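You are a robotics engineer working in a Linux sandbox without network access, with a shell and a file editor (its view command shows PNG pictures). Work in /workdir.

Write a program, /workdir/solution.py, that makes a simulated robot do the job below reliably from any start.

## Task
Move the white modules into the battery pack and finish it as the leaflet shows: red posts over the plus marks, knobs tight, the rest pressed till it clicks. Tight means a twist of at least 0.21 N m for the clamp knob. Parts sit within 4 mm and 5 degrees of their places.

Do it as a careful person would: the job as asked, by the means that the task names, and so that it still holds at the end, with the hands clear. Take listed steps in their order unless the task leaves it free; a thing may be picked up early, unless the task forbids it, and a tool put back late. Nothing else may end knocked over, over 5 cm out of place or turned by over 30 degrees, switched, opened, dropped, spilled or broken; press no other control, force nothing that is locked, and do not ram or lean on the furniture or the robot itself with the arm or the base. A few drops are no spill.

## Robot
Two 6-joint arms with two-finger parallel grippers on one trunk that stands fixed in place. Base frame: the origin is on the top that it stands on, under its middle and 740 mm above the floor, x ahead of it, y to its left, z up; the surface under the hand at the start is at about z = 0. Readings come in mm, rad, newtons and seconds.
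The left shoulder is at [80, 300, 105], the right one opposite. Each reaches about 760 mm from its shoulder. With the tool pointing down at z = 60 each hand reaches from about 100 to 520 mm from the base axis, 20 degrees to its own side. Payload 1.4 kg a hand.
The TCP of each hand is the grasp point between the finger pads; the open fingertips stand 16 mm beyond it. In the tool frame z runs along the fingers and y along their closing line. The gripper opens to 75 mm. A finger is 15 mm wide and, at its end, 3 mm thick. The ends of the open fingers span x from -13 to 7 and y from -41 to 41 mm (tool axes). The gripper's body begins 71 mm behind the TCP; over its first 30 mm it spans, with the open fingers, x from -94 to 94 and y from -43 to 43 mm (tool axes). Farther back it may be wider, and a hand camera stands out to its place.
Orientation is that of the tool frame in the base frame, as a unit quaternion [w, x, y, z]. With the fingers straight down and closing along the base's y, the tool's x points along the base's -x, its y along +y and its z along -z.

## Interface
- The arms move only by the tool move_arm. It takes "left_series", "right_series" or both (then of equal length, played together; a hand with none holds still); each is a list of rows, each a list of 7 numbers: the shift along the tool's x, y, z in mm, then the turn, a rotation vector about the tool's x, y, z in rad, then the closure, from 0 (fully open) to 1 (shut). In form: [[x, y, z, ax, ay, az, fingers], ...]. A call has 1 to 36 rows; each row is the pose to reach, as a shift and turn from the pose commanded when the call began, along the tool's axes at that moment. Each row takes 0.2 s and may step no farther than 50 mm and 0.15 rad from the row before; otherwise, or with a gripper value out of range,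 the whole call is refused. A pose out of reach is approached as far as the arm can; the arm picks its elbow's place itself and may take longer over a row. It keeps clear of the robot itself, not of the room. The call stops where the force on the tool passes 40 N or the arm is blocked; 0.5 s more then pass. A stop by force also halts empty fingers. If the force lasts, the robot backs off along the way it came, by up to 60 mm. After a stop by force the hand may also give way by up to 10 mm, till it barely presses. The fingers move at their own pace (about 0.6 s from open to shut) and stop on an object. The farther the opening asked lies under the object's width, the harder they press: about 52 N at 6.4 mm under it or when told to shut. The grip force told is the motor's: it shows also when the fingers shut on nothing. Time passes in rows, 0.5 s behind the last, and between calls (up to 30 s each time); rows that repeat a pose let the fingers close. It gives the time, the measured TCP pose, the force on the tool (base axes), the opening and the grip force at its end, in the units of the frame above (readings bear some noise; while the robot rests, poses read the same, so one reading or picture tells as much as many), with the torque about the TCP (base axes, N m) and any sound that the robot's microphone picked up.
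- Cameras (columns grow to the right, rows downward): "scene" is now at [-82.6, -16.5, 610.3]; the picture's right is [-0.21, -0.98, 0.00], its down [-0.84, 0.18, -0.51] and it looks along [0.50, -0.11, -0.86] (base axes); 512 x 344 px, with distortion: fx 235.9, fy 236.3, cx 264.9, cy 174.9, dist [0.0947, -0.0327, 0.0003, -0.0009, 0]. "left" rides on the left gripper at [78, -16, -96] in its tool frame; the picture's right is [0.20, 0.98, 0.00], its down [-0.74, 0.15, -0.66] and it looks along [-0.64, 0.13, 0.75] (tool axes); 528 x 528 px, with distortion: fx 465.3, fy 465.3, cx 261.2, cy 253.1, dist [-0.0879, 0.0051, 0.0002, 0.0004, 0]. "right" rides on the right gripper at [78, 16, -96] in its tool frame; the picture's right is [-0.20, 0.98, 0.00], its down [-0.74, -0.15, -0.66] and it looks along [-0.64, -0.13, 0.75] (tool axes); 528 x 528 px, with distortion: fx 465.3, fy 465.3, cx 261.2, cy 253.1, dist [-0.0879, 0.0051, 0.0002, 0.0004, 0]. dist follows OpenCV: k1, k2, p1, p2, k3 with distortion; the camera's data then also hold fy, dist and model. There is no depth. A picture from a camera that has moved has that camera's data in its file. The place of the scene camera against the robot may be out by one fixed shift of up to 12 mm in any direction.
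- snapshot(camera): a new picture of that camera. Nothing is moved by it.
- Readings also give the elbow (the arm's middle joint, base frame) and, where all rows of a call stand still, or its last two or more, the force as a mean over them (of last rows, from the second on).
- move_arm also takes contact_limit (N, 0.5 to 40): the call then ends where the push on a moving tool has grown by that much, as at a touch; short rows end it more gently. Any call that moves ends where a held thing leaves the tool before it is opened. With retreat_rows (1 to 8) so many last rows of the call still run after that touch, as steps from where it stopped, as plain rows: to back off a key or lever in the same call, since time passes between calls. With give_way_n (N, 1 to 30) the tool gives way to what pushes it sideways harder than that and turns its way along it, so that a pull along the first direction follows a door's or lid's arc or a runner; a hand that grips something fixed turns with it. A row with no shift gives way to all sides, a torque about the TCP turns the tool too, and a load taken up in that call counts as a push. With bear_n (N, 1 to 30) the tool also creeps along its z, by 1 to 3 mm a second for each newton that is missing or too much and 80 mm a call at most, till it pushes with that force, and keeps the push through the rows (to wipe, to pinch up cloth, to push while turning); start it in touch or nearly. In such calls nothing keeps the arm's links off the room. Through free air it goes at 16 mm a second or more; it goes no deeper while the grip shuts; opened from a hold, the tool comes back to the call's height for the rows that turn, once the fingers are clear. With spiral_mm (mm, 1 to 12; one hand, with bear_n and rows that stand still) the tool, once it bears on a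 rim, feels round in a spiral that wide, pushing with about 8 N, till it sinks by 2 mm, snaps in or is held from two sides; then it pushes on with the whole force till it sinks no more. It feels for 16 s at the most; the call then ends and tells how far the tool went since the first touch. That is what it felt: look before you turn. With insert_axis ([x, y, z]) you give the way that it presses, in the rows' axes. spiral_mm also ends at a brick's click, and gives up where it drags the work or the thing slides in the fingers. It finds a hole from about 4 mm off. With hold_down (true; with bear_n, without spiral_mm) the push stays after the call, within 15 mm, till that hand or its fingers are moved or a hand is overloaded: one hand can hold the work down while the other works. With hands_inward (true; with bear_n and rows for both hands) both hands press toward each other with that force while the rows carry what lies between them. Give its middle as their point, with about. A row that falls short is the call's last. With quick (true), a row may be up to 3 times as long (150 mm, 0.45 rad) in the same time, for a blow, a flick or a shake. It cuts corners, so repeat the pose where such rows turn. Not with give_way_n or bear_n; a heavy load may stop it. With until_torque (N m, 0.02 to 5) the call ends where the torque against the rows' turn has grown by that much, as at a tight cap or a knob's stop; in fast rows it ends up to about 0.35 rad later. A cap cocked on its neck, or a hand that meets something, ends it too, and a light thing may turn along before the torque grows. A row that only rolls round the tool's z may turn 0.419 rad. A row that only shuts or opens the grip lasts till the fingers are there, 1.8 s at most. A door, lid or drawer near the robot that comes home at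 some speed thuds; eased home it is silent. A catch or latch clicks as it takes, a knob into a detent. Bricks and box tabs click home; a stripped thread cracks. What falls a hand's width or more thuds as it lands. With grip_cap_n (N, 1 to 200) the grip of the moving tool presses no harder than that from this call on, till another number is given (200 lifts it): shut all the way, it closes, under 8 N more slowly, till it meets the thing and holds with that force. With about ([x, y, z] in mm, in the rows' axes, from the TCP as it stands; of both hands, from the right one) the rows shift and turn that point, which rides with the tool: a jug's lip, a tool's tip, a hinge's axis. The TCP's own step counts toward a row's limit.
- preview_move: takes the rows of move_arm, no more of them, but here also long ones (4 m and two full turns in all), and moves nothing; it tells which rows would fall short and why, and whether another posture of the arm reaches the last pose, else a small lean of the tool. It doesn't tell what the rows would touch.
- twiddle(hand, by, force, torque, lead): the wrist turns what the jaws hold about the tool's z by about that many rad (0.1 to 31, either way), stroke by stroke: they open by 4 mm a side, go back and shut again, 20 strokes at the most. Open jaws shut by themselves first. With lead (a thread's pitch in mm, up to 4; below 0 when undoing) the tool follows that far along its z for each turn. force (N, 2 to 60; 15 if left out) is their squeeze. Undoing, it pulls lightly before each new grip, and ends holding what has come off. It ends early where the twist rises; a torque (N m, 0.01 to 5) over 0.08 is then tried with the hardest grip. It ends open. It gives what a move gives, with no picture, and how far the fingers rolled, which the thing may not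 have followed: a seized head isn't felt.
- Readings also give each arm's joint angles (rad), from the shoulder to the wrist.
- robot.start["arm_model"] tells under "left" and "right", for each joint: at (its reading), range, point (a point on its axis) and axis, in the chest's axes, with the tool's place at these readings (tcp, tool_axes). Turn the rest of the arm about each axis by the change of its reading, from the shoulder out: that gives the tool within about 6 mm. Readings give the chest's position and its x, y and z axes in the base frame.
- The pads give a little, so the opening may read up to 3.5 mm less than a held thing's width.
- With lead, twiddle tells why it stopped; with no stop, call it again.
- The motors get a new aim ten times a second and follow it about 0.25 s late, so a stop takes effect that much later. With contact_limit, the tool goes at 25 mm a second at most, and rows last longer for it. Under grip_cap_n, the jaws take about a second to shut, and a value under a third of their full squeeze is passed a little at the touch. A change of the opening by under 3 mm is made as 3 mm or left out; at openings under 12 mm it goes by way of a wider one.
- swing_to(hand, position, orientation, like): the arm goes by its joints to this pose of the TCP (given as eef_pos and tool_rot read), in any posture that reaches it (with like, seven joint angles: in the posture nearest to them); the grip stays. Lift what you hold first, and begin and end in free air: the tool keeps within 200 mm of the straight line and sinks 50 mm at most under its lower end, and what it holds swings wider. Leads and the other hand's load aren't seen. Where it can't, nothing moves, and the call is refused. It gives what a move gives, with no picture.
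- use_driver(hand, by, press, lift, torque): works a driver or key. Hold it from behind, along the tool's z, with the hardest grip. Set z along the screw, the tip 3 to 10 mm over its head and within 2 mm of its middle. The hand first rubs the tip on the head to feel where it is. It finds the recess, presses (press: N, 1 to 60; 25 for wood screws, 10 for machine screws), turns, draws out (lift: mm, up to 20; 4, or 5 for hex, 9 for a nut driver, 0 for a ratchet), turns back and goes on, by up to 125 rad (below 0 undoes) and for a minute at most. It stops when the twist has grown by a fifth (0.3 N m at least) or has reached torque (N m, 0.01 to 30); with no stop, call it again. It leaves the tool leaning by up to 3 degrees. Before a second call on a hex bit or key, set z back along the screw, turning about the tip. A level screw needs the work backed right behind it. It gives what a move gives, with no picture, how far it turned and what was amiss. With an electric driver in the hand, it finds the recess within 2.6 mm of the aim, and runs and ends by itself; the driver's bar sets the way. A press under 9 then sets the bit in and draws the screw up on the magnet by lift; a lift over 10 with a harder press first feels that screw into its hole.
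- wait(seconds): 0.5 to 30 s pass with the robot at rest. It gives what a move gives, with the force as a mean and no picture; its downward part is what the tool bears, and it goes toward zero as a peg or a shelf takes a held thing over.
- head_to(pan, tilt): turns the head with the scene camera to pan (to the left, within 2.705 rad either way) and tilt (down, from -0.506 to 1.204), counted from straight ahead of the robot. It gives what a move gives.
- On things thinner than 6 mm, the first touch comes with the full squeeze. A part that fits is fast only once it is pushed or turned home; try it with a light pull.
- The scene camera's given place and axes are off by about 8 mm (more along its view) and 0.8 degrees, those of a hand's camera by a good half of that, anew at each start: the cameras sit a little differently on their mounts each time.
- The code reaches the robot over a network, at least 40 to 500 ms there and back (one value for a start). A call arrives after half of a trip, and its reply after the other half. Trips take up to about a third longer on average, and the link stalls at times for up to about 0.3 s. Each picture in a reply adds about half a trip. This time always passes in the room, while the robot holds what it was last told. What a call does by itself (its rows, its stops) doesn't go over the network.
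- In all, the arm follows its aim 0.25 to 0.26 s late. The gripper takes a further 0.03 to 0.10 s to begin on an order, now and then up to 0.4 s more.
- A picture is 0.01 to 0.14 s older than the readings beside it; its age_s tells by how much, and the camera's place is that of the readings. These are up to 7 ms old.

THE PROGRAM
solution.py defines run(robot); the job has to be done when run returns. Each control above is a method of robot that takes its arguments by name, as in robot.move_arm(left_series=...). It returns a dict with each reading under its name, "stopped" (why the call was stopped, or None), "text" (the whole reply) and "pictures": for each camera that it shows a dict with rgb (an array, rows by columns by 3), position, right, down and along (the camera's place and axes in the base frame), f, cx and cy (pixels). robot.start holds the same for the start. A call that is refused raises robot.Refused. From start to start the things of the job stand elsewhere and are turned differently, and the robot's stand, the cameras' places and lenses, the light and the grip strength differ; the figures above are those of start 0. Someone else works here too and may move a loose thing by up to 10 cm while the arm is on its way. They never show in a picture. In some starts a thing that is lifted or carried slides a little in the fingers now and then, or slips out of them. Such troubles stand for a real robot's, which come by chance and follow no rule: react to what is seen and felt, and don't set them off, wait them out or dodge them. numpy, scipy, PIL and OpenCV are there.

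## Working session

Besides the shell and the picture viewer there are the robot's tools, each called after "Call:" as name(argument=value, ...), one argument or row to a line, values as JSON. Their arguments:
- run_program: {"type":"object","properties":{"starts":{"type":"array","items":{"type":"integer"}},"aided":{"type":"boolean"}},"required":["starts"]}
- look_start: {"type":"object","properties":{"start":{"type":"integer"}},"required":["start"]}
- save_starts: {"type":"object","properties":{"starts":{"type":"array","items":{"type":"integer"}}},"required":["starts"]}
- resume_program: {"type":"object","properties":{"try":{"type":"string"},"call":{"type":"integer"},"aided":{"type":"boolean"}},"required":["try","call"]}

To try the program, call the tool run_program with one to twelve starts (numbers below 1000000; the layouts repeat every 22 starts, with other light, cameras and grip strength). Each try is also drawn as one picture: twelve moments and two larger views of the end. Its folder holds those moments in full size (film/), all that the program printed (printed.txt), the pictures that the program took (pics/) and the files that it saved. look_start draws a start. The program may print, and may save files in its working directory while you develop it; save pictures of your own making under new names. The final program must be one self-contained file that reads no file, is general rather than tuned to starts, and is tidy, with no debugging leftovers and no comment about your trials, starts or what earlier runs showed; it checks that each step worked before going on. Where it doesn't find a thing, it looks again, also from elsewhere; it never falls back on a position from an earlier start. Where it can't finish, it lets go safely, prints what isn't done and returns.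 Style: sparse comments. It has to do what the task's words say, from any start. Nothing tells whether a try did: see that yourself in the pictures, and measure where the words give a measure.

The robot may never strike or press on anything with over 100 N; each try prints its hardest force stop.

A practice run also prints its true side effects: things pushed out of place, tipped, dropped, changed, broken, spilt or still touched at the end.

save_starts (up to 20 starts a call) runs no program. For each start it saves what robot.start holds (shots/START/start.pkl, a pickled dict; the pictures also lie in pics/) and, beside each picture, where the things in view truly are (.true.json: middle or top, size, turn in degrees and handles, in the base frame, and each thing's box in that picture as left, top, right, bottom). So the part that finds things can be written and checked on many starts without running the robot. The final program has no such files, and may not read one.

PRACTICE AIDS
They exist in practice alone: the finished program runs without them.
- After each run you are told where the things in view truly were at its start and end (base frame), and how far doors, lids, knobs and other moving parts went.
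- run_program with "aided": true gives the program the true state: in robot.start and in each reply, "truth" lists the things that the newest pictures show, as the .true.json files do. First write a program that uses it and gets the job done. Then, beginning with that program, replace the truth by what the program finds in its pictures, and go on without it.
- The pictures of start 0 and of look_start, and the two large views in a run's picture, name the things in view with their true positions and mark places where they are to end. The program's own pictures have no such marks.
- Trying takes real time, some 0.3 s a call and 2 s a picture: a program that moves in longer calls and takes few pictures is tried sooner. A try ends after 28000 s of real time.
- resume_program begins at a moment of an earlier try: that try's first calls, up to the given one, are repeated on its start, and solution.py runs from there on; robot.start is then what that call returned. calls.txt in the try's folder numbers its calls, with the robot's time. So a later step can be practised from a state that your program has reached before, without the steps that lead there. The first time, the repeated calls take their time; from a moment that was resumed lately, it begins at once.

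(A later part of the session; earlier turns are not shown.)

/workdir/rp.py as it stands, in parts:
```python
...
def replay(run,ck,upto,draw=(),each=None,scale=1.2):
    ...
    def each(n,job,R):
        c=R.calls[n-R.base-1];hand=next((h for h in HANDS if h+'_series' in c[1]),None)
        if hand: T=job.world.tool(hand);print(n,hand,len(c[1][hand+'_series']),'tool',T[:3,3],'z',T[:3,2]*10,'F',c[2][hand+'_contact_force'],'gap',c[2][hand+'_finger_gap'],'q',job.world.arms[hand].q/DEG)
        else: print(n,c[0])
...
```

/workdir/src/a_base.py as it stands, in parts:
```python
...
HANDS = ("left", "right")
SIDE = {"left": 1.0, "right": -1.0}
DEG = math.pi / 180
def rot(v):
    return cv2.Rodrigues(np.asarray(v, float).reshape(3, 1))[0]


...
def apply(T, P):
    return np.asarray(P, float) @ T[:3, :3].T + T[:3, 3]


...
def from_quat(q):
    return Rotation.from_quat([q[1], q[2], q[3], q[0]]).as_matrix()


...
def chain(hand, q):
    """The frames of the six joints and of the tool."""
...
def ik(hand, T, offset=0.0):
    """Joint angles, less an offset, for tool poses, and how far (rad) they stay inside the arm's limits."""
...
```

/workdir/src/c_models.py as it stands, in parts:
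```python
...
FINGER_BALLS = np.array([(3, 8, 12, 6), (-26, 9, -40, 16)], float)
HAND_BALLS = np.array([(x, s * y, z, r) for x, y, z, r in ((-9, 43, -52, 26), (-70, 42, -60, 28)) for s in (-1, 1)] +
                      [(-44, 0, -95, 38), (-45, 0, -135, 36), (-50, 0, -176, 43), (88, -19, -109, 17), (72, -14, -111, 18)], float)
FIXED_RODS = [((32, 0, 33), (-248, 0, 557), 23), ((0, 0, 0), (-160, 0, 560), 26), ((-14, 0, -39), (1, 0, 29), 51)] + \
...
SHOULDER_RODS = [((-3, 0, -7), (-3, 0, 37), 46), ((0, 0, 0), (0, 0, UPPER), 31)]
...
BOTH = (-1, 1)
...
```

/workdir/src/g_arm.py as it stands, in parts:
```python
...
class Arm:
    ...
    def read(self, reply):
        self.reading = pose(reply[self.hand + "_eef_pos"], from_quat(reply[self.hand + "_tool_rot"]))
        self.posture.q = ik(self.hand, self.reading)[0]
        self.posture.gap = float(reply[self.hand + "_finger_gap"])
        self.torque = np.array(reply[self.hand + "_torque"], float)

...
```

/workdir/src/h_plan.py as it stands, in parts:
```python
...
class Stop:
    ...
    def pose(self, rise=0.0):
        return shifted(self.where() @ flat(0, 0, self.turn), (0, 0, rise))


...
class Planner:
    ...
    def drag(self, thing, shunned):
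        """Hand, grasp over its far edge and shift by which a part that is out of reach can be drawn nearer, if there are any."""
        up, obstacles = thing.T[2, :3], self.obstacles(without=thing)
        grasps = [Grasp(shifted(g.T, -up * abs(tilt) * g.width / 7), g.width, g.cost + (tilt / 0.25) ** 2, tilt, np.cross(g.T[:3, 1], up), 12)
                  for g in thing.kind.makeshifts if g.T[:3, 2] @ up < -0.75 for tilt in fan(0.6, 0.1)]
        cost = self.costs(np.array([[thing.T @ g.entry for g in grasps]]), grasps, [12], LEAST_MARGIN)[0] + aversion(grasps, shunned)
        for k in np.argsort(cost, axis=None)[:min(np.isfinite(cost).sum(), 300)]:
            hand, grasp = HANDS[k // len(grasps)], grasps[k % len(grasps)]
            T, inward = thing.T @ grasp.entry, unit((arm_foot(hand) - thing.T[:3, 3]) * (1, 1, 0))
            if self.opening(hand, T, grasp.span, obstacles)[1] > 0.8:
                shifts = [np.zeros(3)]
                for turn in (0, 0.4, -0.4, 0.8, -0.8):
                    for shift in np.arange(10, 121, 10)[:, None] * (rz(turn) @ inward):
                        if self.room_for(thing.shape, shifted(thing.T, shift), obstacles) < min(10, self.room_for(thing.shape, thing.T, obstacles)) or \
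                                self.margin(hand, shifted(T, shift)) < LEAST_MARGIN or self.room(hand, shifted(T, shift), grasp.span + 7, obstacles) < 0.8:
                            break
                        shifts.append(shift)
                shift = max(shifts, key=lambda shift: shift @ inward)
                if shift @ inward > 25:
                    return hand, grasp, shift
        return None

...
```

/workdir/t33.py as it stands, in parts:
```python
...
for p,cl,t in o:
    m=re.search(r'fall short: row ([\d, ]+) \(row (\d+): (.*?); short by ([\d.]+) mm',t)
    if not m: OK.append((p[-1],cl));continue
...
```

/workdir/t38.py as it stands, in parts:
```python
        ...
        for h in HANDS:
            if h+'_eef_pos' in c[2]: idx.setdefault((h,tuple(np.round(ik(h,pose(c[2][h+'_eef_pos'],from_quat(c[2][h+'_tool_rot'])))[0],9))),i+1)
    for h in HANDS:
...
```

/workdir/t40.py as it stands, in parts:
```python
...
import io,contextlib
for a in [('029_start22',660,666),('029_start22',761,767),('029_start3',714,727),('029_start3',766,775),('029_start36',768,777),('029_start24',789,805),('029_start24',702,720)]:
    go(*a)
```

```bash
cd /workdir && export OMP_NUM_THREADS=1 OPENBLAS_NUM_THREADS=1 && cat > t41.py <<'E'
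import sys,re;sys.argv=['x']
exec(open('rp.py').read())
def detail(hand,T,gap,qo):
    q=ik(hand,T)[0]
    fingers=np.vstack([FINGER_BALLS*(1,s,1,1)+(0,s*gap/2,0,0) for s in BOTH]);balls=np.vstack([fingers,HAND_BALLS*(1,SIDE[hand],1,1)])
    P=apply(T,balls[:,:3]);out=[]
    oh='left' if hand=='right' else 'right'
    for name,F,rods in (('fix',np.eye(4),FIXED_RODS),('own',chain(hand,q)[1],SHOULDER_RODS),('other',chain(oh,qo)[1],SHOULDER_RODS)):
        for i,(a,b,r) in enumerate(rods):
            a,b=apply(F,a),apply(F,b);al=b-a;off=P-a-np.clip((P-a)@al/(al@al),0,1)[:,None]*al;d=np.linalg.norm(off,axis=1)-balls[:,3]-r
            out.append((round(d.min(),1),name,i,int(d.argmin())))
    fr=chain(hand,q)
    return sorted(out)[:2],'wrist',fr[3][:3,3],fr[4][:3,3],'q',q/DEG
def go(run,ck,upto):
    cmd={}
    def each(n,job,R):
        if n>=upto: return
        c=R.calls[n-R.base];hand=next((h for h in HANDS if h+'_series' in c[1]),None)
        k=[k for k in c[2] if 'out of reach' in k]
        if k:
            print('#',run,n+1,c[2][k[0]]);row=int(re.findall(r'row (\d+)',c[2][k[0]])[0])
            rows=c[1][hand+'_series']
            for i in sorted({max(row-2,0),row-1,len(rows)-1}):
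                r=rows[i];T=job.arms[hand].command@pose(r[:3],rot(r[3:6]))
                print('#  ',i+1,T[:3,3],*detail(hand,T,c[2][hand+'_finger_gap'],job.arms[hand].other.posture.q))
            print('#   end',*detail(hand,pose(c[2][hand+'_eef_pos'],from_quat(c[2][hand+'_tool_rot'])),c[2][hand+'_finger_gap'],job.arms[hand].other.posture.q))
    replay(run,ck,upto,[],each)
for a in [('029_start36',760,787),('029_start24',789,810),('029_start3',776,792)]: go(*a)
E
python t41.py | grep '^#'
```

```text
# 029_start36 763 row 33 (row 33: the arm would meet the robot's body; short by 5.0 mm and 0.017 rad)
#   32 [174.91  16.29 120.7 ] [(np.float64(13.7), 'fix', 0, 11), (np.float64(30.4), 'fix', 1, 11)] wrist [ 69.81 -18.57 328.3 ] [ 70.34  -3.63 255.83] q [ 88.     2.74 110.24  55.37  51.89  84.48]
#   33 [174.83  14.04  93.38] [(np.float64(2.1), 'fix', 0, 11), (np.float64(9.0), 'fix', 2, 11)] wrist [ 70.2   -7.43 303.02] [ 70.56   2.83 229.74] q [ 88.     6.28 112.27  53.47  51.89  84.48]
#   36 [174.56   6.39  71.64] [(np.float64(-11.5), 'fix', 2, 11), (np.float64(-11.0), 'fix', 0, 11)] wrist [ 70.45  -0.26 282.53] [ 70.63   4.82 208.7 ] q [ 88.     9.11 113.9   53.05  51.89  84.48]
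#   end [(np.float64(6.4), 'fix', 0, 11), (np.float64(20.6), 'fix', 2, 11)] wrist [ 67.57  -9.8  316.35] [ 67.87   1.6  243.23] q [ 88.51   5.08 110.48  55.57  51.86  85.08]
# 029_start36 765 row 1 (row 1: the arm would meet the robot's body; short by 36.0 mm and 0.087 rad)
#   1 [174.56   6.39  71.64] [(np.float64(-11.5), 'fix', 2, 11), (np.float64(-11.0), 'fix', 0, 11)] wrist [ 70.45  -0.26 282.53] [ 70.63   4.82 208.7 ] q [ 88.     9.11 113.9   53.05  51.89  84.48]
#   2 [175.3    6.53  80.7 ] [(np.float64(-7.1), 'fix', 0, 11), (np.float64(-3.0), 'fix', 2, 11)] wrist [ 72.66  -2.98 292.63] [ 72.94   3.52 218.92] q [ 87.56   7.86 112.93  54.16  51.18  83.72]
#   end [(np.float64(7.9), 'fix', 0, 11), (np.float64(22.0), 'fix', 2, 11)] wrist [ 67.48  -9.72 316.73] [ 67.79   2.29 243.71] q [ 88.52   5.08 110.4   55.18  51.84  85.13]
# 029_start36 780 row 20 (row 20: the arm would meet the other arm; short by 31.0 mm and 0.07 rad)
#   19 [247.67 205.14 130.67] [(np.float64(43.2), 'other', 0, 7), (np.float64(56.6), 'other', 1, 10)] wrist [ 93.55 167.86 279.04] [ 94.86 186.07 207.32] q [  85.9    48.21   55.98   61.53   47.17 -103.31]
#   20 [252.54 212.63 103.99] [(np.float64(34.1), 'other', 0, 10), (np.float64(45.6), 'other', 1, 10)] wrist [ 94.68 183.64 245.86] [ 95.77 198.84 173.45] q [  85.9    53.82   53.35   60.95   50.36 -103.3 ]
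#   25 [256.48 211.2   86.54] [(np.float64(28.4), 'other', 0, 10), (np.float64(42.4), 'fix', 4, 7)] wrist [ 98.96 189.64 230.22] [ 99.94 201.94 157.25] q [  85.45   56.37   52.16   61.87   50.24 -102.55]
#   end [(np.float64(46.8), 'other', 0, 7), (np.float64(58.9), 'fix', 4, 7)] wrist [ 94.02 162.55 282.32] [ 95.23 178.96 210.17] q [  85.79   46.53   58.21   62.42   45.21 -102.69]
# 029_start36 784 row 28 (row 28: the arm would meet the other arm; short by 25.0 mm and 0.052 rad)
#   27 [251.9  202.45 131.04] [(np.float64(47.2), 'other', 0, 7), (np.float64(57.2), 'other', 1, 10)] wrist [ 97.21 167.56 279.1 ] [ 98.65 185.76 207.39] q [  85.45   48.2    55.98   61.53   47.32 -101.88]
#   28 [256.81 209.91 104.45] [(np.float64(34.9), 'other', 0, 10), (np.float64(46.4), 'other', 1, 10)] wrist [ 98.46 183.33 245.94] [ 99.67 198.54 173.52] q [  85.45   53.81   53.35   60.95   50.52 -101.87]
#   33 [256.68 211.16  87.05] [(np.float64(28.4), 'other', 0, 10), (np.float64(42.7), 'fix', 4, 7)] wrist [ 98.96 189.62 230.29] [ 99.94 201.93 157.33] q [  85.45   56.36   52.16   61.87   50.41 -102.61]
#   end [(np.float64(48.7), 'other', 0, 7), (np.float64(57.3), 'fix', 4, 7)] wrist [ 96.19 166.45 275.32] [ 97.41 182.13 203.01] q [  85.56   47.84   57.48   62.41   46.18 -102.44]
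# 029_start24 792 row 34 (row 34: the arm would meet the robot's body; short by 6.0 mm and 0.017 rad)
#   33 [166.32  23.06  90.26] [(np.float64(13.8), 'fix', 0, 11), (np.float64(18.8), 'fix', 2, 11)] wrist [ 66.99  -7.89 302.65] [ 67.26   3.15 229.48] q [ 88.63   6.18 112.47  52.77  49.77  91.63]
#   34 [166.21  18.67  74.04] [(np.float64(3.6), 'fix', 2, 11), (np.float64(6.5), 'fix', 0, 11)] wrist [ 67.11  -3.18 287.66] [ 67.29   4.72 214.08] q [ 88.63   8.11 113.83  51.92  49.77  91.63]
#   36 [166.12  14.54  68.48] [(np.float64(-3.1), 'fix', 2, 11), (np.float64(1.7), 'fix', 0, 11)] wrist [ 67.14  -1.8  282.65] [ 67.28   4.21 208.89] q [ 88.63   8.76 114.28  52.3   49.77  91.63]
#   end [(np.float64(10.7), 'fix', 0, 11), (np.float64(16.3), 'fix', 2, 11)] wrist [ 65.61  -7.66 302.16] [ 65.81   2.56 228.87] q [ 88.9    6.25 112.51  53.31  49.47  91.69]
# 029_start24 794 row 1 (row 1: the arm would meet the robot's body; short by 13.0 mm and 0.035 rad)
#   1 [166.12  14.54  68.48] [(np.float64(-3.1), 'fix', 2, 11), (np.float64(1.7), 'fix', 0, 11)] wrist [ 67.14  -1.8  282.65] [ 67.28   4.21 208.89] q [ 88.63   8.76 114.28  52.3   49.77  91.63]
#   2 [167.34  14.26  77.5 ] [(np.float64(4.6), 'fix', 0, 11), (np.float64(5.8), 'fix', 2, 11)] wrist [ 70.3   -4.88 292.86] [ 70.56   2.53 219.23] q [ 88.     7.43 113.37  53.45  48.87  91.08]
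#   end [(np.float64(11.2), 'fix', 0, 11), (np.float64(16.8), 'fix', 2, 11)] wrist [ 66.83  -7.96 302.18] [ 67.07   2.5  228.93] q [ 88.66   6.19 112.57  53.12  49.29  91.5 ]
# 029_start24 808 row 19 (row 19: the arm would meet the other arm; short by 4.0 mm and 0.017 rad)
#   18 [229.53 192.94 156.3 ] [(np.float64(41.0), 'other', 0, 7), (np.float64(52.6), 'other', 1, 7)] wrist [ 93.28 147.41 331.4 ] [ 94.84 168.3  260.43] q [ 85.75  42.52  54.    67.04  35.62 -94.79]
#   19 [237.13 205.04 125.87] [(np.float64(32.5), 'other', 0, 7), (np.float64(48.9), 'other', 1, 7)] wrist [ 95.01 170.62 295.1 ] [ 96.31 188.03 223.19] q [ 85.75  49.36  50.27  66.72  39.25 -94.78]
#   25 [247.64 211.29  83.92] [(np.float64(30.8), 'other', 0, 10), (np.float64(40.5), 'other', 1, 10)] wrist [102.02 193.04 249.9 ] [103.04 204.98 176.88] q [ 85.13  57.48  45.61  67.59  41.79 -94.24]
#   end [(np.float64(39.3), 'other', 0, 7), (np.float64(55.9), 'other', 1, 7)] wrist [ 98.9  165.2  299.24] [100.15 180.16 226.78] q [ 85.22  47.65  52.38  68.26  36.68 -94.91]
# 029_start3 790 row 12 (row 12: the arm would meet the robot's body; short by 3.0 mm and 0.0 rad)
#   11 [175.04 -18.09 104.25] [(np.float64(-5.2), 'fix', 0, 10), (np.float64(-1.1), 'fix', 1, 10)] wrist [ 25.86 -11.22 263.74] [ 25.98 -10.18 189.75] q [-96.26  13.3  113.37  54.14 -45.5   80.6 ]
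#   12 [170.83 -18.45 107.94] [(np.float64(-7.0), 'fix', 0, 10), (np.float64(-4.0), 'fix', 1, 10)] wrist [ 21.66 -11.8  267.56] [ 21.87 -10.1  193.58] q [-97.01  13.2  112.56  55.57 -45.44  79.66]
#   17 [171.85 -19.5  103.25] [(np.float64(-10.8), 'fix', 0, 10), (np.float64(-6.4), 'fix', 1, 10)] wrist [ 20.96 -14.59 260.08] [ 21.32 -11.7  186.14] q [-97.07  14.41 112.86  54.98 -46.41  80.14]
#   end [(np.float64(-10.3), 'fix', 0, 10), (np.float64(-3.2), 'fix', 1, 10)] wrist [ 27.89 -11.86 249.35] [ 28.22  -8.68 175.42] q [-95.88  14.7  115.17  52.61 -46.47  81.68]
```

```bash
cd /workdir && wc -l src/*.py && cat mk.sh && cat ed.py && cat src/a_base.py src/b_shapes.py
```

```text
   197 src/a_base.py
   169 src/b_shapes.py
   214 src/c_models.py
   192 src/d_view.py
   254 src/e_world.py
   287 src/f_find.py
   199 src/g_arm.py
   338 src/h_plan.py
   109 src/i_cell.py
   215 src/j_job.py
   271 src/k_work.py
    49 src/x_log.py
    20 src/x_run.py
  2514 total
#!/bin/sh
cat /workdir/src/[a-w]_*.py /workdir/src/x_log.py /workdir/src/x_run.py > /workdir/solution.py && python -m py_compile /workdir/solution.py
import glob
class F:
    def __init__(s,key): s.p=glob.glob('/workdir/src/%s*.py'%key)[0];s.s=open(s.p).read()
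    def rep(s,a,b,n=1):
        assert s.s.count(a)>=1,('missing',a)
        assert n==0 or s.s.count(a)==n,('count',s.s.count(a),a)
        s.s=s.s.replace(a,b);return s.save()
    def between(s,a,b,new):
        i=s.s.index(a);j=s.s.index(b,i) if b else len(s.s);s.s=s.s[:i]+new+s.s[j:];return s.save()
    def save(s): open(s.p,'w').write(s.s);return s
import contextlib
import functools
import math
import numpy as np
import cv2
from scipy.spatial import ConvexHull
from scipy.spatial.transform import Rotation

HANDS = ("left", "right")
SIDE = {"left": 1.0, "right": -1.0}
DEG = math.pi / 180


def rot(v):
    return cv2.Rodrigues(np.asarray(v, float).reshape(3, 1))[0]


def rotvec(R):
    return Rotation.from_matrix(R).as_rotvec()


def rx(a):
    c, s = math.cos(a), math.sin(a)
    return np.array([[1, 0, 0], [0, c, -s], [0, s, c]])


def ry(a):
    c, s = math.cos(a), math.sin(a)
    return np.array([[c, 0, s], [0, 1, 0], [-s, 0, c]])


def rz(a):
    c, s = math.cos(a), math.sin(a)
    return np.array([[c, -s, 0], [s, c, 0], [0, 0, 1]])


def pose(p=(0, 0, 0), R=None):
    T = np.eye(4)
    T[:3, 3] = p
    if R is not None:
        T[:3, :3] = R
    return T


def flat(x, y, yaw, z=0.0):
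    return pose((x, y, z), rz(yaw))


def inv(T):
    return pose(-T[:3, :3].T @ T[:3, 3], T[:3, :3].T)


def apply(T, P):
    return np.asarray(P, float) @ T[:3, :3].T + T[:3, 3]


def shifted(T, d):
    return pose(T[:3, 3] + d, T[:3, :3])


def yaw_of(T):
    return math.atan2(T[1, 0] - T[0, 1], T[0, 0] + T[1, 1])


def wrap(a, period=2 * math.pi):
    return (a + period / 2) % period - period / 2


def unit(v):
    v = np.asarray(v, float)
    return v / (np.linalg.norm(v) + 1e-12)


def angle_between(A, B):
    return math.acos(min(1.0, max(-1.0, (np.trace(A[:3, :3].T @ B[:3, :3]) - 1) / 2)))


def blend(A, B, s):
    return pose(A[:3, 3] + s * (B[:3, 3] - A[:3, 3]), A[:3, :3] @ rot(s * rotvec(A[:3, :3].T @ B[:3, :3])))


def cross_matrix(v):
    return np.array([[0, -v[2], v[1]], [v[2], 0, -v[0]], [-v[1], v[0], 0]])


def nudged(T, d):
    """T shifted by d[:3] and turned about its own origin by d[3:], both in the outer frame's axes."""
    return pose(T[:3, 3] + d[:3], rot(d[3:]) @ T[:3, :3])


def difference(A, B):
    return np.concatenate([A[:3, 3] - B[:3, 3], rotvec(A[:3, :3] @ B[:3, :3].T)])


def lever(r):
    """Carries a shift and turn over to a point r farther on."""
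    M = np.eye(6)
    M[:3, 3:] = -cross_matrix(r)
    return M


def both_turned(R):
    return np.kron(np.eye(2), R[:3, :3])


def spread(shift, turn):
    return np.concatenate([np.broadcast_to(shift, 3), np.broadcast_to(turn, 3) * DEG])


def from_quat(q):
    return Rotation.from_quat([q[1], q[2], q[3], q[0]]).as_matrix()


def to_quat(R):
    x, y, z, w = Rotation.from_matrix(R).as_quat()
    return [float(w), float(x), float(y), float(z)]


# Arm kinematics. Joints: pan, shoulder, elbow, wrist pitch, wrist yaw, roll; signs as for the right arm.

UPPER, FORE, FORE_BEND, WRIST = 264.0, math.hypot(245, 60), math.atan2(60, 245), 74.0
TOOL = np.array([44.0, 0.0, 166.3])
Q_LOW = np.array([-2.58, -1.535, 0.035, -1.535, -1.535, -2.059])
Q_HIGH = np.array([2.58, 2.059, 3.054, 1.535, 1.535, 2.059])
LINK_MASSES = ((1, (0, 0, 132), 1.47), (2, (-54, 0, 121), 0.98), (3, (-40, 0, 55), 0.47), (4, (0, 0, 35), 0.4),
               (5, (5, 0, 85), 0.65))


def arm_foot(hand):
    return np.array([60.0, 300.0 * SIDE[hand], 0.0])


def joints_of(hand, read):
    s = -SIDE[hand]
    return np.array([s * read[0], read[1], read[3], read[4], s * (read[5] - math.pi / 2), s * read[6]])


def joints_as_read(hand, q):
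    s = -SIDE[hand]
    return [float(v) for v in (s * q[0], q[1], 0, q[2], q[3], s * q[4] + math.pi / 2, s * q[5])]


def chain(hand, q):
    """The frames of the six joints and of the tool."""
    steps = (pose(arm_foot(hand) + (0, 0, 105), rz(q[0])), pose((20, 0, 0), ry(q[1])), pose((0, 0, UPPER), ry(q[2])),
             pose((-60, 0, 245), ry(q[3])), pose((0, 0, WRIST), rx(q[4])), pose((0, 0, 0), rz(q[5])), pose(TOOL))
    frames, T = [], np.eye(4)
    for step in steps:
        T = T @ step
        frames.append(T)
    return frames


def fk(hand, q):
    return chain(hand, q)[-1]


def jacobian(frames):
    axes = np.array([F[:3, k] for F, k in zip(frames, (2, 1, 1, 1, 0, 2))])
    return np.hstack([np.cross(axes, frames[-1][:3, 3] - np.array([F[:3, 3] for F in frames[:6]])), axes]).T


def torque_of(frames, point, force):
    """The joint torques (N m) of a force on the tool."""
    return jacobian(frames).T @ np.concatenate([force, np.cross(point - frames[-1][:3, 3], force)]) / 1000


def own_weight(frames):
    J, torque = jacobian(frames), np.zeros(6)
    for k, centre, mass in LINK_MASSES:
        r, f = apply(frames[k], centre) - frames[-1][:3, 3], -9.81e-3 * mass
        torque[:k + 1] += f * (J[2] + r[1] * J[3] - r[0] * J[4])[:k + 1]
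    return torque


def ik(hand, T, offset=0.0):
    """Joint angles, less an offset, for tool poses, and how far (rad) they stay inside the arm's limits."""
    R = T[..., :3, :3]
    x, y, z = np.moveaxis(T[..., :3, 3] - R @ TOOL - arm_foot(hand), -1, 0)
    pan = np.arctan2(y, x)
    c, s = np.cos(pan)[..., None], np.sin(pan)[..., None]
    ahead, aside = c * R[..., 0, :] + s * R[..., 1, :], c * R[..., 1, :] - s * R[..., 0, :]
    pitch = np.arctan2(ahead[..., 2], R[..., 2, 2]) % (2 * math.pi)
    r, h = np.hypot(x, y) - 20 - WRIST * np.sin(pitch), z - 105 - WRIST * np.cos(pitch)
    span = (r * r + h * h - UPPER ** 2 - FORE ** 2) / (2 * UPPER * FORE)
    bend = np.arccos(np.clip(span, -1, 1))
    shoulder = np.arctan2(r, h) - np.arctan2(FORE * np.sin(bend), UPPER + FORE * np.cos(bend))
    elbow = bend + FORE_BEND
    q = np.stack([pan, shoulder, elbow, pitch - shoulder - elbow, -np.arcsin(np.clip(aside[..., 2], -1, 1)),
                  np.arctan2(aside[..., 0], aside[..., 1])], -1) - offset
    stretch = 0.5 * (bend - 0.3) - np.maximum(span - 1, 0)
    return q, np.minimum(np.minimum(q - Q_LOW, Q_HIGH - q).min(-1), stretch)


def down(yaw, lean=0.0):
    """Tool axes for fingers pointing down, the camera behind them looking toward yaw, the tips leaning that way."""
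    return rz(yaw) @ ry(math.pi - lean)


# Shapes: unions of convex solids, each lofted through rings of corners.

# name: hue (deg), its half width, least and most saturation, least and most brightness (the table's is 1)
COLOURS = {
    "any": (0, 180, 0, 9, 0, 9),
    "table": (141, 10, 0.21, 0.46, 0.3, 1.7),
    "sky": (158, 8, 0.62, 2.5, 0.55, 2.0),
    "orange": (-41, 13, 0.55, 2.5, 0.4, 1.9),
    "red": (3, 10, 0.5, 2.5, 0.4, 1.6),
    "green": (-159, 17, 0.48, 2.5, 0.25, 1.4),
    "brass": (-78, 10, 0.38, 1.2, 0.45, 1.9),
    "copper": (-36, 14, 0.28, 1.0, 0.35, 1.9),
    "white": (0, 180, 0, 0.09, 0.65, 3.0),
    "paper": (0, 180, 0, 0.17, 0.9, 3.0),
    "steel": (0, 180, 0, 0.08, 0.65, 3.0),
    "shiny": (0, 180, 0, 0.18, 0.25, 3.0),
    "dark": (0, 180, 0, 0.17, 0.0, 0.75),
}
COLOUR_NAMES = list(COLOURS)
ANY, TABLE = 0, 1
METALS = [COLOUR_NAMES.index(name) for name in ("brass", "copper")]
SHADE = np.array([{"dark": -1, "white": 1, "steel": 1}.get(name, 0) for name in COLOURS])


class Solid:
    def __init__(self, rings, colour, rims=True, ribs=True, edges=True, bulk=True):
        """rims, ribs: whether the creases along and across the rings show; bulk: whether things can run into it."""
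        rings = np.asarray(rings, float)
        m, n = rings.shape[:2]
        self.corners = rings.reshape(-1, 3)
        self.colour, self.bulk = COLOUR_NAMES.index(colour), bulk
        k = np.arange(n)
        nxt = (k + 1) % n
        sides = np.cross(rings[1:, nxt] - rings[:-1], rings[1:] - rings[:-1, nxt]).reshape(-1, 3)
        ends = [np.cross(r, r[nxt]).sum(0) for r in (rings[0], rings[-1])]
        normals = np.vstack([sides, ends])
        normals /= np.linalg.norm(normals, axis=1, keepdims=True)
        on = np.vstack([rings[:-1].reshape(-1, 3), rings[0, 0], rings[-1, 0]])
        normals *= np.sign(np.sum(normals * (on - self.corners.mean(0)), axis=1, keepdims=True))
        self.planes = np.column_stack([normals, np.sum(normals * on, axis=1)])
        low, top, rows = (m - 1) * n, (m - 1) * n + 1, []
        thin = np.linalg.norm(rings[-1, 0] - rings[0, 0]) < 0.2
        for j in range(m - 1 if thin else 0, m):
            rows += [(j * n + i, j * n + nxt[i], (j - 1) * n + i if j else low, j * n + i if j < m - 1 else top, rims)
                     for i in k]
        for j in range(0 if thin else m - 1):
            rows += [(j * n + i, (j + 1) * n + i, j * n + (i - 1) % n, j * n + i, ribs) for i in k]
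        self.wires = np.array(rows, int)[:, :2]
        self.edges = np.array(rows if edges else [], int).reshape(-1, 5)

    def moved(self, T):
        self.corners = apply(T, self.corners)
        normals = self.planes[:, :3] @ T[:3, :3].T
        self.planes = np.column_stack([normals, self.planes[:, 3] + normals @ T[:3, 3]])
        return self


def oblong(x0, x1, y0, y1, z, cut=0.0):
    if cut:
        return [(x0 + cut, y0, z), (x1 - cut, y0, z), (x1, y0 + cut, z), (x1, y1 - cut, z),
                (x1 - cut, y1, z), (x0 + cut, y1, z), (x0, y1 - cut, z), (x0, y0 + cut, z)]
    return [(x0, y0, z), (x1, y0, z), (x1, y1, z), (x0, y1, z)]


def box(x, y, hx, hy, z0, z1, colour, bevel=0.0, **kw):
    rings = [oblong(x - hx, x + hx, y - hy, y + hy, z) for z in (z0, z1 - bevel)]
    if bevel:
        rings.append(oblong(x - hx + bevel, x + hx - bevel, y - hy + bevel, y + hy - bevel, z1))
    return Solid(rings, colour, **kw)


def pillow(x, y, hx, hy, z0, z1, colour, radius, **kw):
    c = 0.586 * radius
    rings = [oblong(x - hx + i, x + hx - i, y - hy + i, y + hy - i, z, c - 0.586 * i)
             for z, i in ((z0, c), (z0 + c, 0), (z1 - c, 0), (z1, c))]
    return Solid(rings, colour, rims=False, ribs=False, **kw)


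def turned(x, y, profile, colour, n=16, **kw):
    a = np.arange(n) * 2 * math.pi / n
    grow = 1.0 if n < 12 else 2 / (1 + math.cos(math.pi / n))
    rings = [np.column_stack([x + grow * r * np.cos(a), y + grow * r * np.sin(a), z + 0 * a]) for r, z in profile]
    return Solid(rings, colour, **{"ribs": False, **kw})


def mark(x, y, hx, hy, z, colour):
    return box(x, y, hx, hy, z - 0.05, z + 0.05, colour, bulk=False)


def dot(x, y, r, z, colour):
    return turned(x, y, ((r, z - 0.05), (r, z + 0.05)), colour, bulk=False)


def socket(x, y, hx, hy, wall, z0, z1, colour, bevel=1.5):
    walls = []
    for s in (-1, 1):
        for outer, inner in (((x + s * hx, y, 0, hy), (-s * wall, 0)), ((x, y + s * hy, hx, 0), (0, -s * wall))):
            cx, cy, ax, ay = outer
            rings = []
            for z, part in ((z0, 1.0), (z1 - bevel, 1.0), (z1, 1 - bevel / wall)):
                xs = sorted((cx - ax, cx + ax + part * inner[0]))
                ys = sorted((cy - ay, cy + ay + part * inner[1]))
                rings.append(oblong(*xs, *ys, z))
            walls.append(Solid(rings, colour))
    return walls


class Shape:
    def __init__(self, solids):
        self.solids = solids
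        corner_at = np.cumsum([0] + [len(s.corners) for s in solids])
        face_at = np.cumsum([0] + [len(s.planes) for s in solids])
        self.corners = np.vstack([s.corners for s in solids])
        self.planes = np.vstack([s.planes for s in solids])
        self.solid_of_face = np.repeat(np.arange(len(solids)), np.diff(face_at))
        self.edges = np.vstack([s.edges + (c, c, f, f, 0) for s, c, f in zip(solids, corner_at, face_at)])
        self.colours = np.array([s.colour for s in solids])
        self.low, self.high = self.corners.min(0), self.corners.max(0)
        self.middle = (self.low + self.high) / 2
        self.radius = float(np.linalg.norm(self.corners - self.middle, axis=1).max())
        self.hull = self.corners[ConvexHull(self.corners).vertices]

    def cast(self, eye, rays):
        """For rays from eye (shape's frame): the inverse depth of the first hit, 0 for a miss, and its solid."""
        den = self.planes[:, 3] - self.planes[:, :3] @ eye
        den[np.abs(den) < 1e-3] = 1e-3
        slopes = (self.planes[:, :3] / den[:, None]).astype(np.float32)
        rays = rays.astype(np.float32)
        front = den < 0
        ids, first = np.unique(self.solid_of_face[front], return_index=True)
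        back = ~front & np.isin(self.solid_of_face, ids)
        if not len(ids):
            return np.zeros(len(rays)), np.zeros(len(rays), int)
        enter = np.minimum.reduceat(slopes[front] @ rays.T, first)
        leave = np.maximum.reduceat(slopes[back] @ rays.T, np.unique(self.solid_of_face[back], return_index=True)[1])
        enter[enter < np.maximum(leave, 0)] = 0
        best = enter.argmax(0)
        return enter[best, np.arange(len(rays))], ids[best]

    def body(self):
        """Points along the edges of the bulky solids, these solids' planes, and where each solid's planes begin."""
        solids, points = [s for s in self.solids if s.bulk], []
        for solid in solids:
            for a, b in solid.corners[solid.wires]:
                points.append(np.linspace(a, b, int(np.linalg.norm(b - a) / 7) + 2))
        points = np.vstack(points)
        points = points[np.unique(np.round(points / 1.5), axis=0, return_index=True)[1]]
        return points, np.vstack([s.planes for s in solids]), np.cumsum([0] + [len(s.planes) for s in solids[:-1]])

    def distance(self, P, most):
        """At most the distance from the nearest of these points; below 0 for one inside."""
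        P = P[np.all((P > self.low - most) & (P < self.high + most), axis=1)]
        if not len(P):
            return most
        _, planes, first = self.body
        return min(most, np.maximum.reduceat(planes[:, :3] @ P.T - planes[:, 3:], first).min())


def gap_between(a, A, b, B, most):
    if np.linalg.norm(apply(A, a.middle) - apply(B, b.middle)) > a.radius + b.radius + most:
        return most
    M = inv(A) @ B
    hull = apply(M, b.hull)
    if np.any(hull.min(0) > a.high + most) or np.any(hull.max(0) < a.low - most):
        return most
    return min(a.distance(apply(M, b.body[0]), most), b.distance(apply(inv(M), a.body[0]), most))
```

```bash
cd /workdir && cat src/c_models.py
```

```text
# The robot. A finger, in the tool's frame: height, least and greatest x, inner and outer face.

FINGER = ((16.0, -5.7, 6.0, 0.0, 2.9), (-11.4, -30.3, 6.2, 0.85, 7.7), (-52.0, -53.5, 6.3, 2.0, 24.5),
          (-71.0, -94.0, 8.0, 2.0, 25.0))
ARM_BOXES = ([(5, 46, 44, -105, 35)], [(0, 32, 38, -30, 295)], [(-25, 58, 40, -36, 110), (-55, 34, 34, 110, 278)],
             [(0, 38, 38, -30, 105)], [(0, 36, 36, -30, 30)], [(0, 36, 36, 0, 70)], [(0, 98, 66, -125, -66), (-20, 30, 42, -66, 16)])
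LINKS, BERTHS = ([Shape([box(x, 0, hx + more, hy + more, z0 - more, z1 + more, "any", edges=False) for x, hx, hy, z0, z1 in boxes])
                  for boxes in ARM_BOXES[:count]] for count, more in ((6, 0), (7, 20)))
TRUNK = Shape([turned(0, 0, ((58, 0), (58, 14)), "any", edges=False), box(0, 0, 36, 36, 0, 40, "any", edges=False),
               Solid([oblong(x - 26, x + 26, -26, 26, z) for x, z in ((0, 0), (-160, 560))], "any", edges=False)] +
              [box(60, y, 40, hy, 0, z, "any", edges=False) for y in (-300, 300) for hy, z in ((104, 5), (40, 60))])
CASING = Shape([box(-42, 0, 54, 54, -110, -68, "any"), box(35, 0, 30, 25, -135, -105, "any"),
                box(0, 0, 22, 40, -26, 2, "any").moved(pose((78, 0, -96), ry(-0.71)))])

# The room that the robot itself keeps clear: balls about the hand (centre, radius), and rods (ends, radius).
FINGER_BALLS = np.array([(3, 8, 12, 6), (-26, 9, -40, 16)], float)
HAND_BALLS = np.array([(x, s * y, z, r) for x, y, z, r in ((-9, 43, -52, 26), (-70, 42, -60, 28)) for s in (-1, 1)] +
                      [(-44, 0, -95, 38), (-45, 0, -135, 36), (-50, 0, -176, 43), (88, -19, -109, 17), (72, -14, -111, 18)], float)
FIXED_RODS = [((32, 0, 33), (-248, 0, 557), 23), ((0, 0, 0), (-160, 0, 560), 26), ((-14, 0, -39), (1, 0, 29), 51)] + \
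    [((64, y - 83, 35), (64, y + 83, 35), 35) for y in (-300, 300)]
SHOULDER_RODS = [((-3, 0, -7), (-3, 0, 37), 46), ((0, 0, 0), (0, 0, UPPER), 31)]


def finger_solids(gap):
    solids = []
    for s in (-1, 1):
        rings = [oblong(x0, x1, *sorted((s * (gap / 2 + i), s * (gap / 2 + o))), z) for z, x0, x1, i, o in FINGER]
        solids += [Solid(rings[k:k + 2], "dark", rims=False, ribs=False, edges=k < 2) for k in range(3)]
    return solids


@functools.lru_cache(32)
def fingers_shape(gap):
    return Shape(finger_solids(gap))


@functools.lru_cache(8)
def gripper_shape(gap):
    return Shape([box(-42, 0, 54, 75, -100, -63, "dark", edges=False)] + finger_solids(gap))


# The parts, upright, with the origin in the middle of the foot.

BAY, POST, STUD, FLOOR = 66.0, 43.0, 160.0, 10.0
BOTH = (-1, 1)


def ramp(x0, x1, y0, y1, z0, z1, bevel, inset, colour):
    rings = [oblong(x0, x1, y0, y1, z0), oblong(x0, x1, y0, y1, z1 - bevel),
             oblong(*(np.array([x0, x1, y0, y1]) + bevel * np.array(inset)), z1)]
    return Solid(rings, colour)


def chassis_solids():
    solids = [box(0, -24, 175.6, 89.5, FLOOR - 0.1, FLOOR, "steel"), box(0, -24, 175, 89, 0, FLOOR - 0.2, "any", edges=False)]
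    for s in BOTH:
        solids += [ramp(-146.0, 146.0, 58.5, 65.5, FLOOR, 27.5, 2.0, (0, 0, 1, 0), "dark"),
                   ramp(139.7, 146.8, -58.5, 58.5, FLOOR, 38.0, 2.0, (1, 0, 0, 0), "dark"),
                   turned(STUD, 0, ((6, FLOOR), (6, 67)), "shiny"), turned(STUD, 0, ((3, 67), (3, 83), (2, 84)), "shiny")]
        solids += [ramp(k * BAY - 7.25, k * BAY + 7.25, 48.4, 59.0, FLOOR, 28.0, 2.5, (1, -1, 1, 0), "dark") for k in range(-2, 3)]
        solids += [mark((k - 1.5) * BAY, 36, 11, 2.75, FLOOR, "dark" if k % 2 else "red") for k in range(4)]
        solids += [mark((k - 1.5) * BAY, 36, 2.75, 11, FLOOR, "red") for k in (0, 2)]
        if s < 0:
            for solid in solids[2:]:
                solid.moved(flat(0, 0, math.pi))
    return solids + socket(-75, -94, 25.55, 9.57, 5, FLOOR, 21.2, "dark") + socket(75, -94, 20.55, 12.55, 5, FLOOR, 21.2, "orange")


def module_solids():
    solids = [Solid([oblong(-25 + i, 25 - i, -58 + i, 58 - i, z, 0.8) for z, i in ((0, 1.5), (5, 0.3))], "dark", False, False),
              pillow(0, 0, 25, 58, 4.5, 57, "white", 1.5)]
    for s, colour in ((1, "red"), (-1, "dark")):
        solids += [mark(0, s * 43.3, 21, 11.2, 57, colour), turned(0, s * POST, ((9, 57), (9, 59.5)), colour, n=12),
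                   turned(0, s * POST, ((4, 59.5), (4, 70.3), (2.5, 72)), "copper", n=12, rims=False)]
    return solids


def spacer_solids(ribbed=True):
    ribs = [box(0, k * 11.2, 6.7, 2.46, 0, 55.2, "dark", bulk=k % 2 == 0) for k in range(-4, 5) if ribbed]
    return [box(0, 0, 4.55 if ribbed else 6.7, 47.2, 0, 55.2, "dark"), box(0, 0, 6.7, 11, 55.2, 82.1, "dark", 1.5)] + ribs


def frame_solids():
    return [solid for s in BOTH for solid in (box(0, s * 21, 144, 6, 0, 8, "brass"), box(s * 160, 0, 16, 27, 0, 8, "brass"),
                                              dot(s * STUD, 0, 4.1, 8, "any"))]


def knob_solids():
    return [turned(0, 0, ((7.5, 0), (7.5, 16)), "any"), turned(0, 0, ((15.1, 16), (15.1, 30)), "sky", n=10), dot(0, 0, 3.45, 30, "any")]


def link_solids():
    return [pillow(0, 0, 44, 9.9, 0, 18, "orange", 1.3)] + [dot(s * BAY / 2, 0, 6.1, 18, "dark") for s in BOTH]


def cap_solids(colour):
    return [turned(0, 0, ((10, 0), (10, 19), (8, 21)), colour)]


def monitor_solids():
    return [box(0, 0, 20, 4, 0, 11, "dark"), pillow(0, 0, 28.2, 10.9, 9.3, 49.2, "green", 2.2),
            mark(0, 31.2, 23, 8.2, 10.9, "white").moved(pose(R=rx(math.pi / 2)))]


def plug_solids():
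    return [box(0, 0, 15, 7, 0, 11, "dark"), pillow(0, 0, 21.05, 12.9, 9.4, 27.4, "orange", 2.2), box(0, 0, 12, 5.7, 27, 41, "orange"),
            pillow(0, 0, 24, 8.4, 39.5, 53.7, "orange", 3.5)]


def stand_solids():
    return [box(0, 0, 84.2, 26, 0, 4, "steel")] + socket(-44, 0, 26.5, 10.5, 5, 4, 16, "steel") + \
        socket(44, 0, 21.6, 13.5, 5, 4, 16, "steel")


def rack_solids():
    return [box(0, 0, 105, 40, 0, 6, "steel")] + [box(k * 44 + s * 9.9, 0, 1.7, 30, 6, 21.6, "shiny") for k in range(-2, 3) for s in BOTH]


def rest_solids():
    return [box(s * 100, 0, 6, 36, 0, 14, "steel") for s in BOTH] + [box(0, 0, 100, 8, 0, 4, "steel")]


def leaflet_solids():
    return [Solid([oblong(-218, 218, -2, 170, 0), oblong(-218, 218, 105, 170, 280)], "any", edges=False)]


def lying(shape, R):
    """The pose in which a shape, turned by R, rests on the table with its middle over the origin."""
    middle = R @ shape.middle
    return pose((-middle[0], -middle[1], -(shape.corners @ R[2]).min()), R)


class Grasp:
    """A pose of the tool in a part's frame. With a skew, the fingers come at entry and turn the part as they shut."""

    def __init__(self, T, width, cost=0.0, skew=0.0, axis=(0, 0, 1), overlap=25.0):
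        self.T, self.width, self.cost = T, width, cost
        pads = pose(apply(T, (0, 0, 10)))
        self.entry = pads @ pose(R=rot(skew * np.array(axis))) @ inv(pads) @ T
        self.span = width / math.cos(skew) + overlap * abs(math.tan(skew))


def pinches(point, across, width, leans, toward=(0, 0, -1), cost=0.0):
    """Grasps that close along across, with the ends of the pads on point, coming in along toward, leant by these degrees."""
    grasps = []
    for y in (unit(across), -unit(across)):
        for lean in leans:
            z = rot(y * lean * DEG) @ toward
            grasps.append(Grasp(pose(point - 10 * z, np.column_stack([np.cross(y, z), y, z])), width, cost))
    return grasps


def fan(most, step):
    return np.arange(-most, most + step / 2, step)


def all_round(z, width, count, first, leans):
    turns = (first + np.arange(count) / count) * math.pi
    return [g for a in turns for g in pinches((0, 0, z), (math.cos(a), math.sin(a), 0), width, leans)]


X, Y, Z = np.eye(3)


def frame_grasps():
    """Those near the middle, from which the camera sees a hole, cost least."""
    grasps = [g for x in fan(66, 22) for a in fan(32, 8) for g in pinches((x, 0, 7.3 + abs(a) / 12), Y, 54, [a], cost=abs(x) / 45)]
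    for grasp in grasps:
        holes = apply(inv(grasp.T), [(s * STUD, 0, 8) for s in BOTH]) - (78, 0, -96)
        grasp.cost += 2.5 * (np.min(holes[:, 0] / holes[:, 2]) < -1.65)
    return grasps


class Kind:
    def __init__(self, name, solids, count, colour, anchor, period, rests=((0, 0),), mass=0.0, grasps=(), makeshifts=()):
        """colour, anchor: a patch by which it is spotted; period: of its symmetry about z; rests: its turns about x and y;
        makeshifts: grasps that only serve to bring it to a better place on the table."""
        self.name, self.shape, self.count, self.mass = name, Shape(solids), count, mass
        self.colour, self.anchor, self.period = colour, np.array(anchor, float), period * DEG
        self.rests = [lying(self.shape, rx(a * DEG) @ ry(b * DEG)) for a, b in rests]
        self.grasps, self.makeshifts = (
            [g for g in group if gap_between(fingers_shape(round(g.width) + 2), g.T, self.shape, np.eye(4), 1) > -0.4]
            for group in (grasps, makeshifts))


CHASSIS = Kind("chassis", chassis_solids(), 1, "orange", (75, -94, 20), 360)
MODULE = Kind("module", module_solids(), 4, "red", (0, 43, 57), 360, mass=0.42, grasps=pinches((0, 0, 41), X, 50, fan(50, 10)),
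              makeshifts=[g for y in fan(40, 20) for g in pinches((0, y, 43), X, 50, fan(60, 10), cost=abs(y) / 30)])
SPACER = Kind("cooling spacer", spacer_solids(), 5, "dark", (0, 0, 50), 180, mass=0.04,
              grasps=pinches((0, 0, 70), X, 13.4, fan(40, 10)), makeshifts=pinches((0, 0, 70), X, 13.4, (-60, -50, 50, 60)))
FRAME = Kind("clamp frame", frame_solids(), 1, "brass", (0, 0, 8), 180, mass=0.15, grasps=frame_grasps())
KNOB = Kind("clamp knob", knob_solids(), 2, "sky", (0, 0, 26), 36, mass=0.02, grasps=all_round(26, 28.7, 5, 0.1, fan(36, 12)),
            makeshifts=all_round(25, 28.7, 5, 0.1, (-54, -45, 45, 54)))
LINK = Kind("busbar link", link_solids(), 3, "orange", (0, 0, 14), 180, mass=0.04, grasps=pinches((0, 0, 15), Y, 19.8, fan(40, 10)),
            makeshifts=[g for x in fan(32, 16) for g in pinches((x, 0, 14), Y, 19.8, fan(50, 10), cost=abs(x) / 40)])
CAP_GRASPS = dict(mass=0.01, grasps=all_round(16, 20, 6, 0, fan(36, 12)), makeshifts=all_round(15, 20, 6, 0, (-52, -44, 44, 52)))
RED_CAP = Kind("red cap", cap_solids("red"), 1, "red", (0, 0, 14), 1, **CAP_GRASPS)
BLACK_CAP = Kind("black cap", cap_solids("dark"), 1, "dark", (0, 0, 12), 1, **CAP_GRASPS)
MONITOR = Kind("cell monitor", monitor_solids(), 1, "green", (0, 0, 30), 360, ((-90, 0), (90, 0), (0, 0)), mass=0.04,
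               grasps=pinches((0, 0, 32), X, 56.4, fan(120, 6)) + pinches((0, 0, 41), Y, 21.8, fan(50, 10)),
               makeshifts=[g for z in (20, 41) for g in pinches((0, -4, z), X, 56.4, fan(50, 10), Y, 0.5)] +
               [g for x in fan(12, 12) for g in pinches((x, -1, 24.6), Z, 49.2, fan(50, 10), Y, 1.0)])
PLUG = Kind("service plug", plug_solids(), 1, "orange", (0, 0, 30), 180, ((-90, 0), (0, 0)), mass=0.04,
            grasps=pinches((0, 0, 20), X, 42.1, fan(120, 6)) + pinches((0, 0, 46.5), X, 47.5, fan(120, 6), cost=1.5) +
            pinches((0, 0, 46.5), Y, 16.8, fan(50, 10)), makeshifts=pinches((0, -2, 26.8), Z, 53.7, fan(50, 10), Y, 1.0))
STAND = Kind("plug stand", stand_solids(), 1, "steel", (0, 0, 4), 360)
RACK = Kind("spacer rack", rack_solids(), 1, "steel", (0, 0, 6), 180)
SLOTS = [pose((k * 44, 0, 6)) for k in range(-2, 3)]
FULL_RACK = Kind("full rack", rack_solids() + [s.moved(T) for T in SLOTS for s in spacer_solids(False)], 1, "dark", (0, 0, 45), 180)
REST = Kind("frame rest", rest_solids(), 1, "steel", (0, 0, 6), 180)
LEAFLET = Kind("leaflet", leaflet_solids(), 1, "white", (0, 0, 0), 360)
KINDS = (CHASSIS, FRAME, MODULE, LINK, PLUG, MONITOR, STAND, KNOB, RED_CAP, FULL_RACK, RACK, SPACER, REST, BLACK_CAP, LEAFLET)
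```

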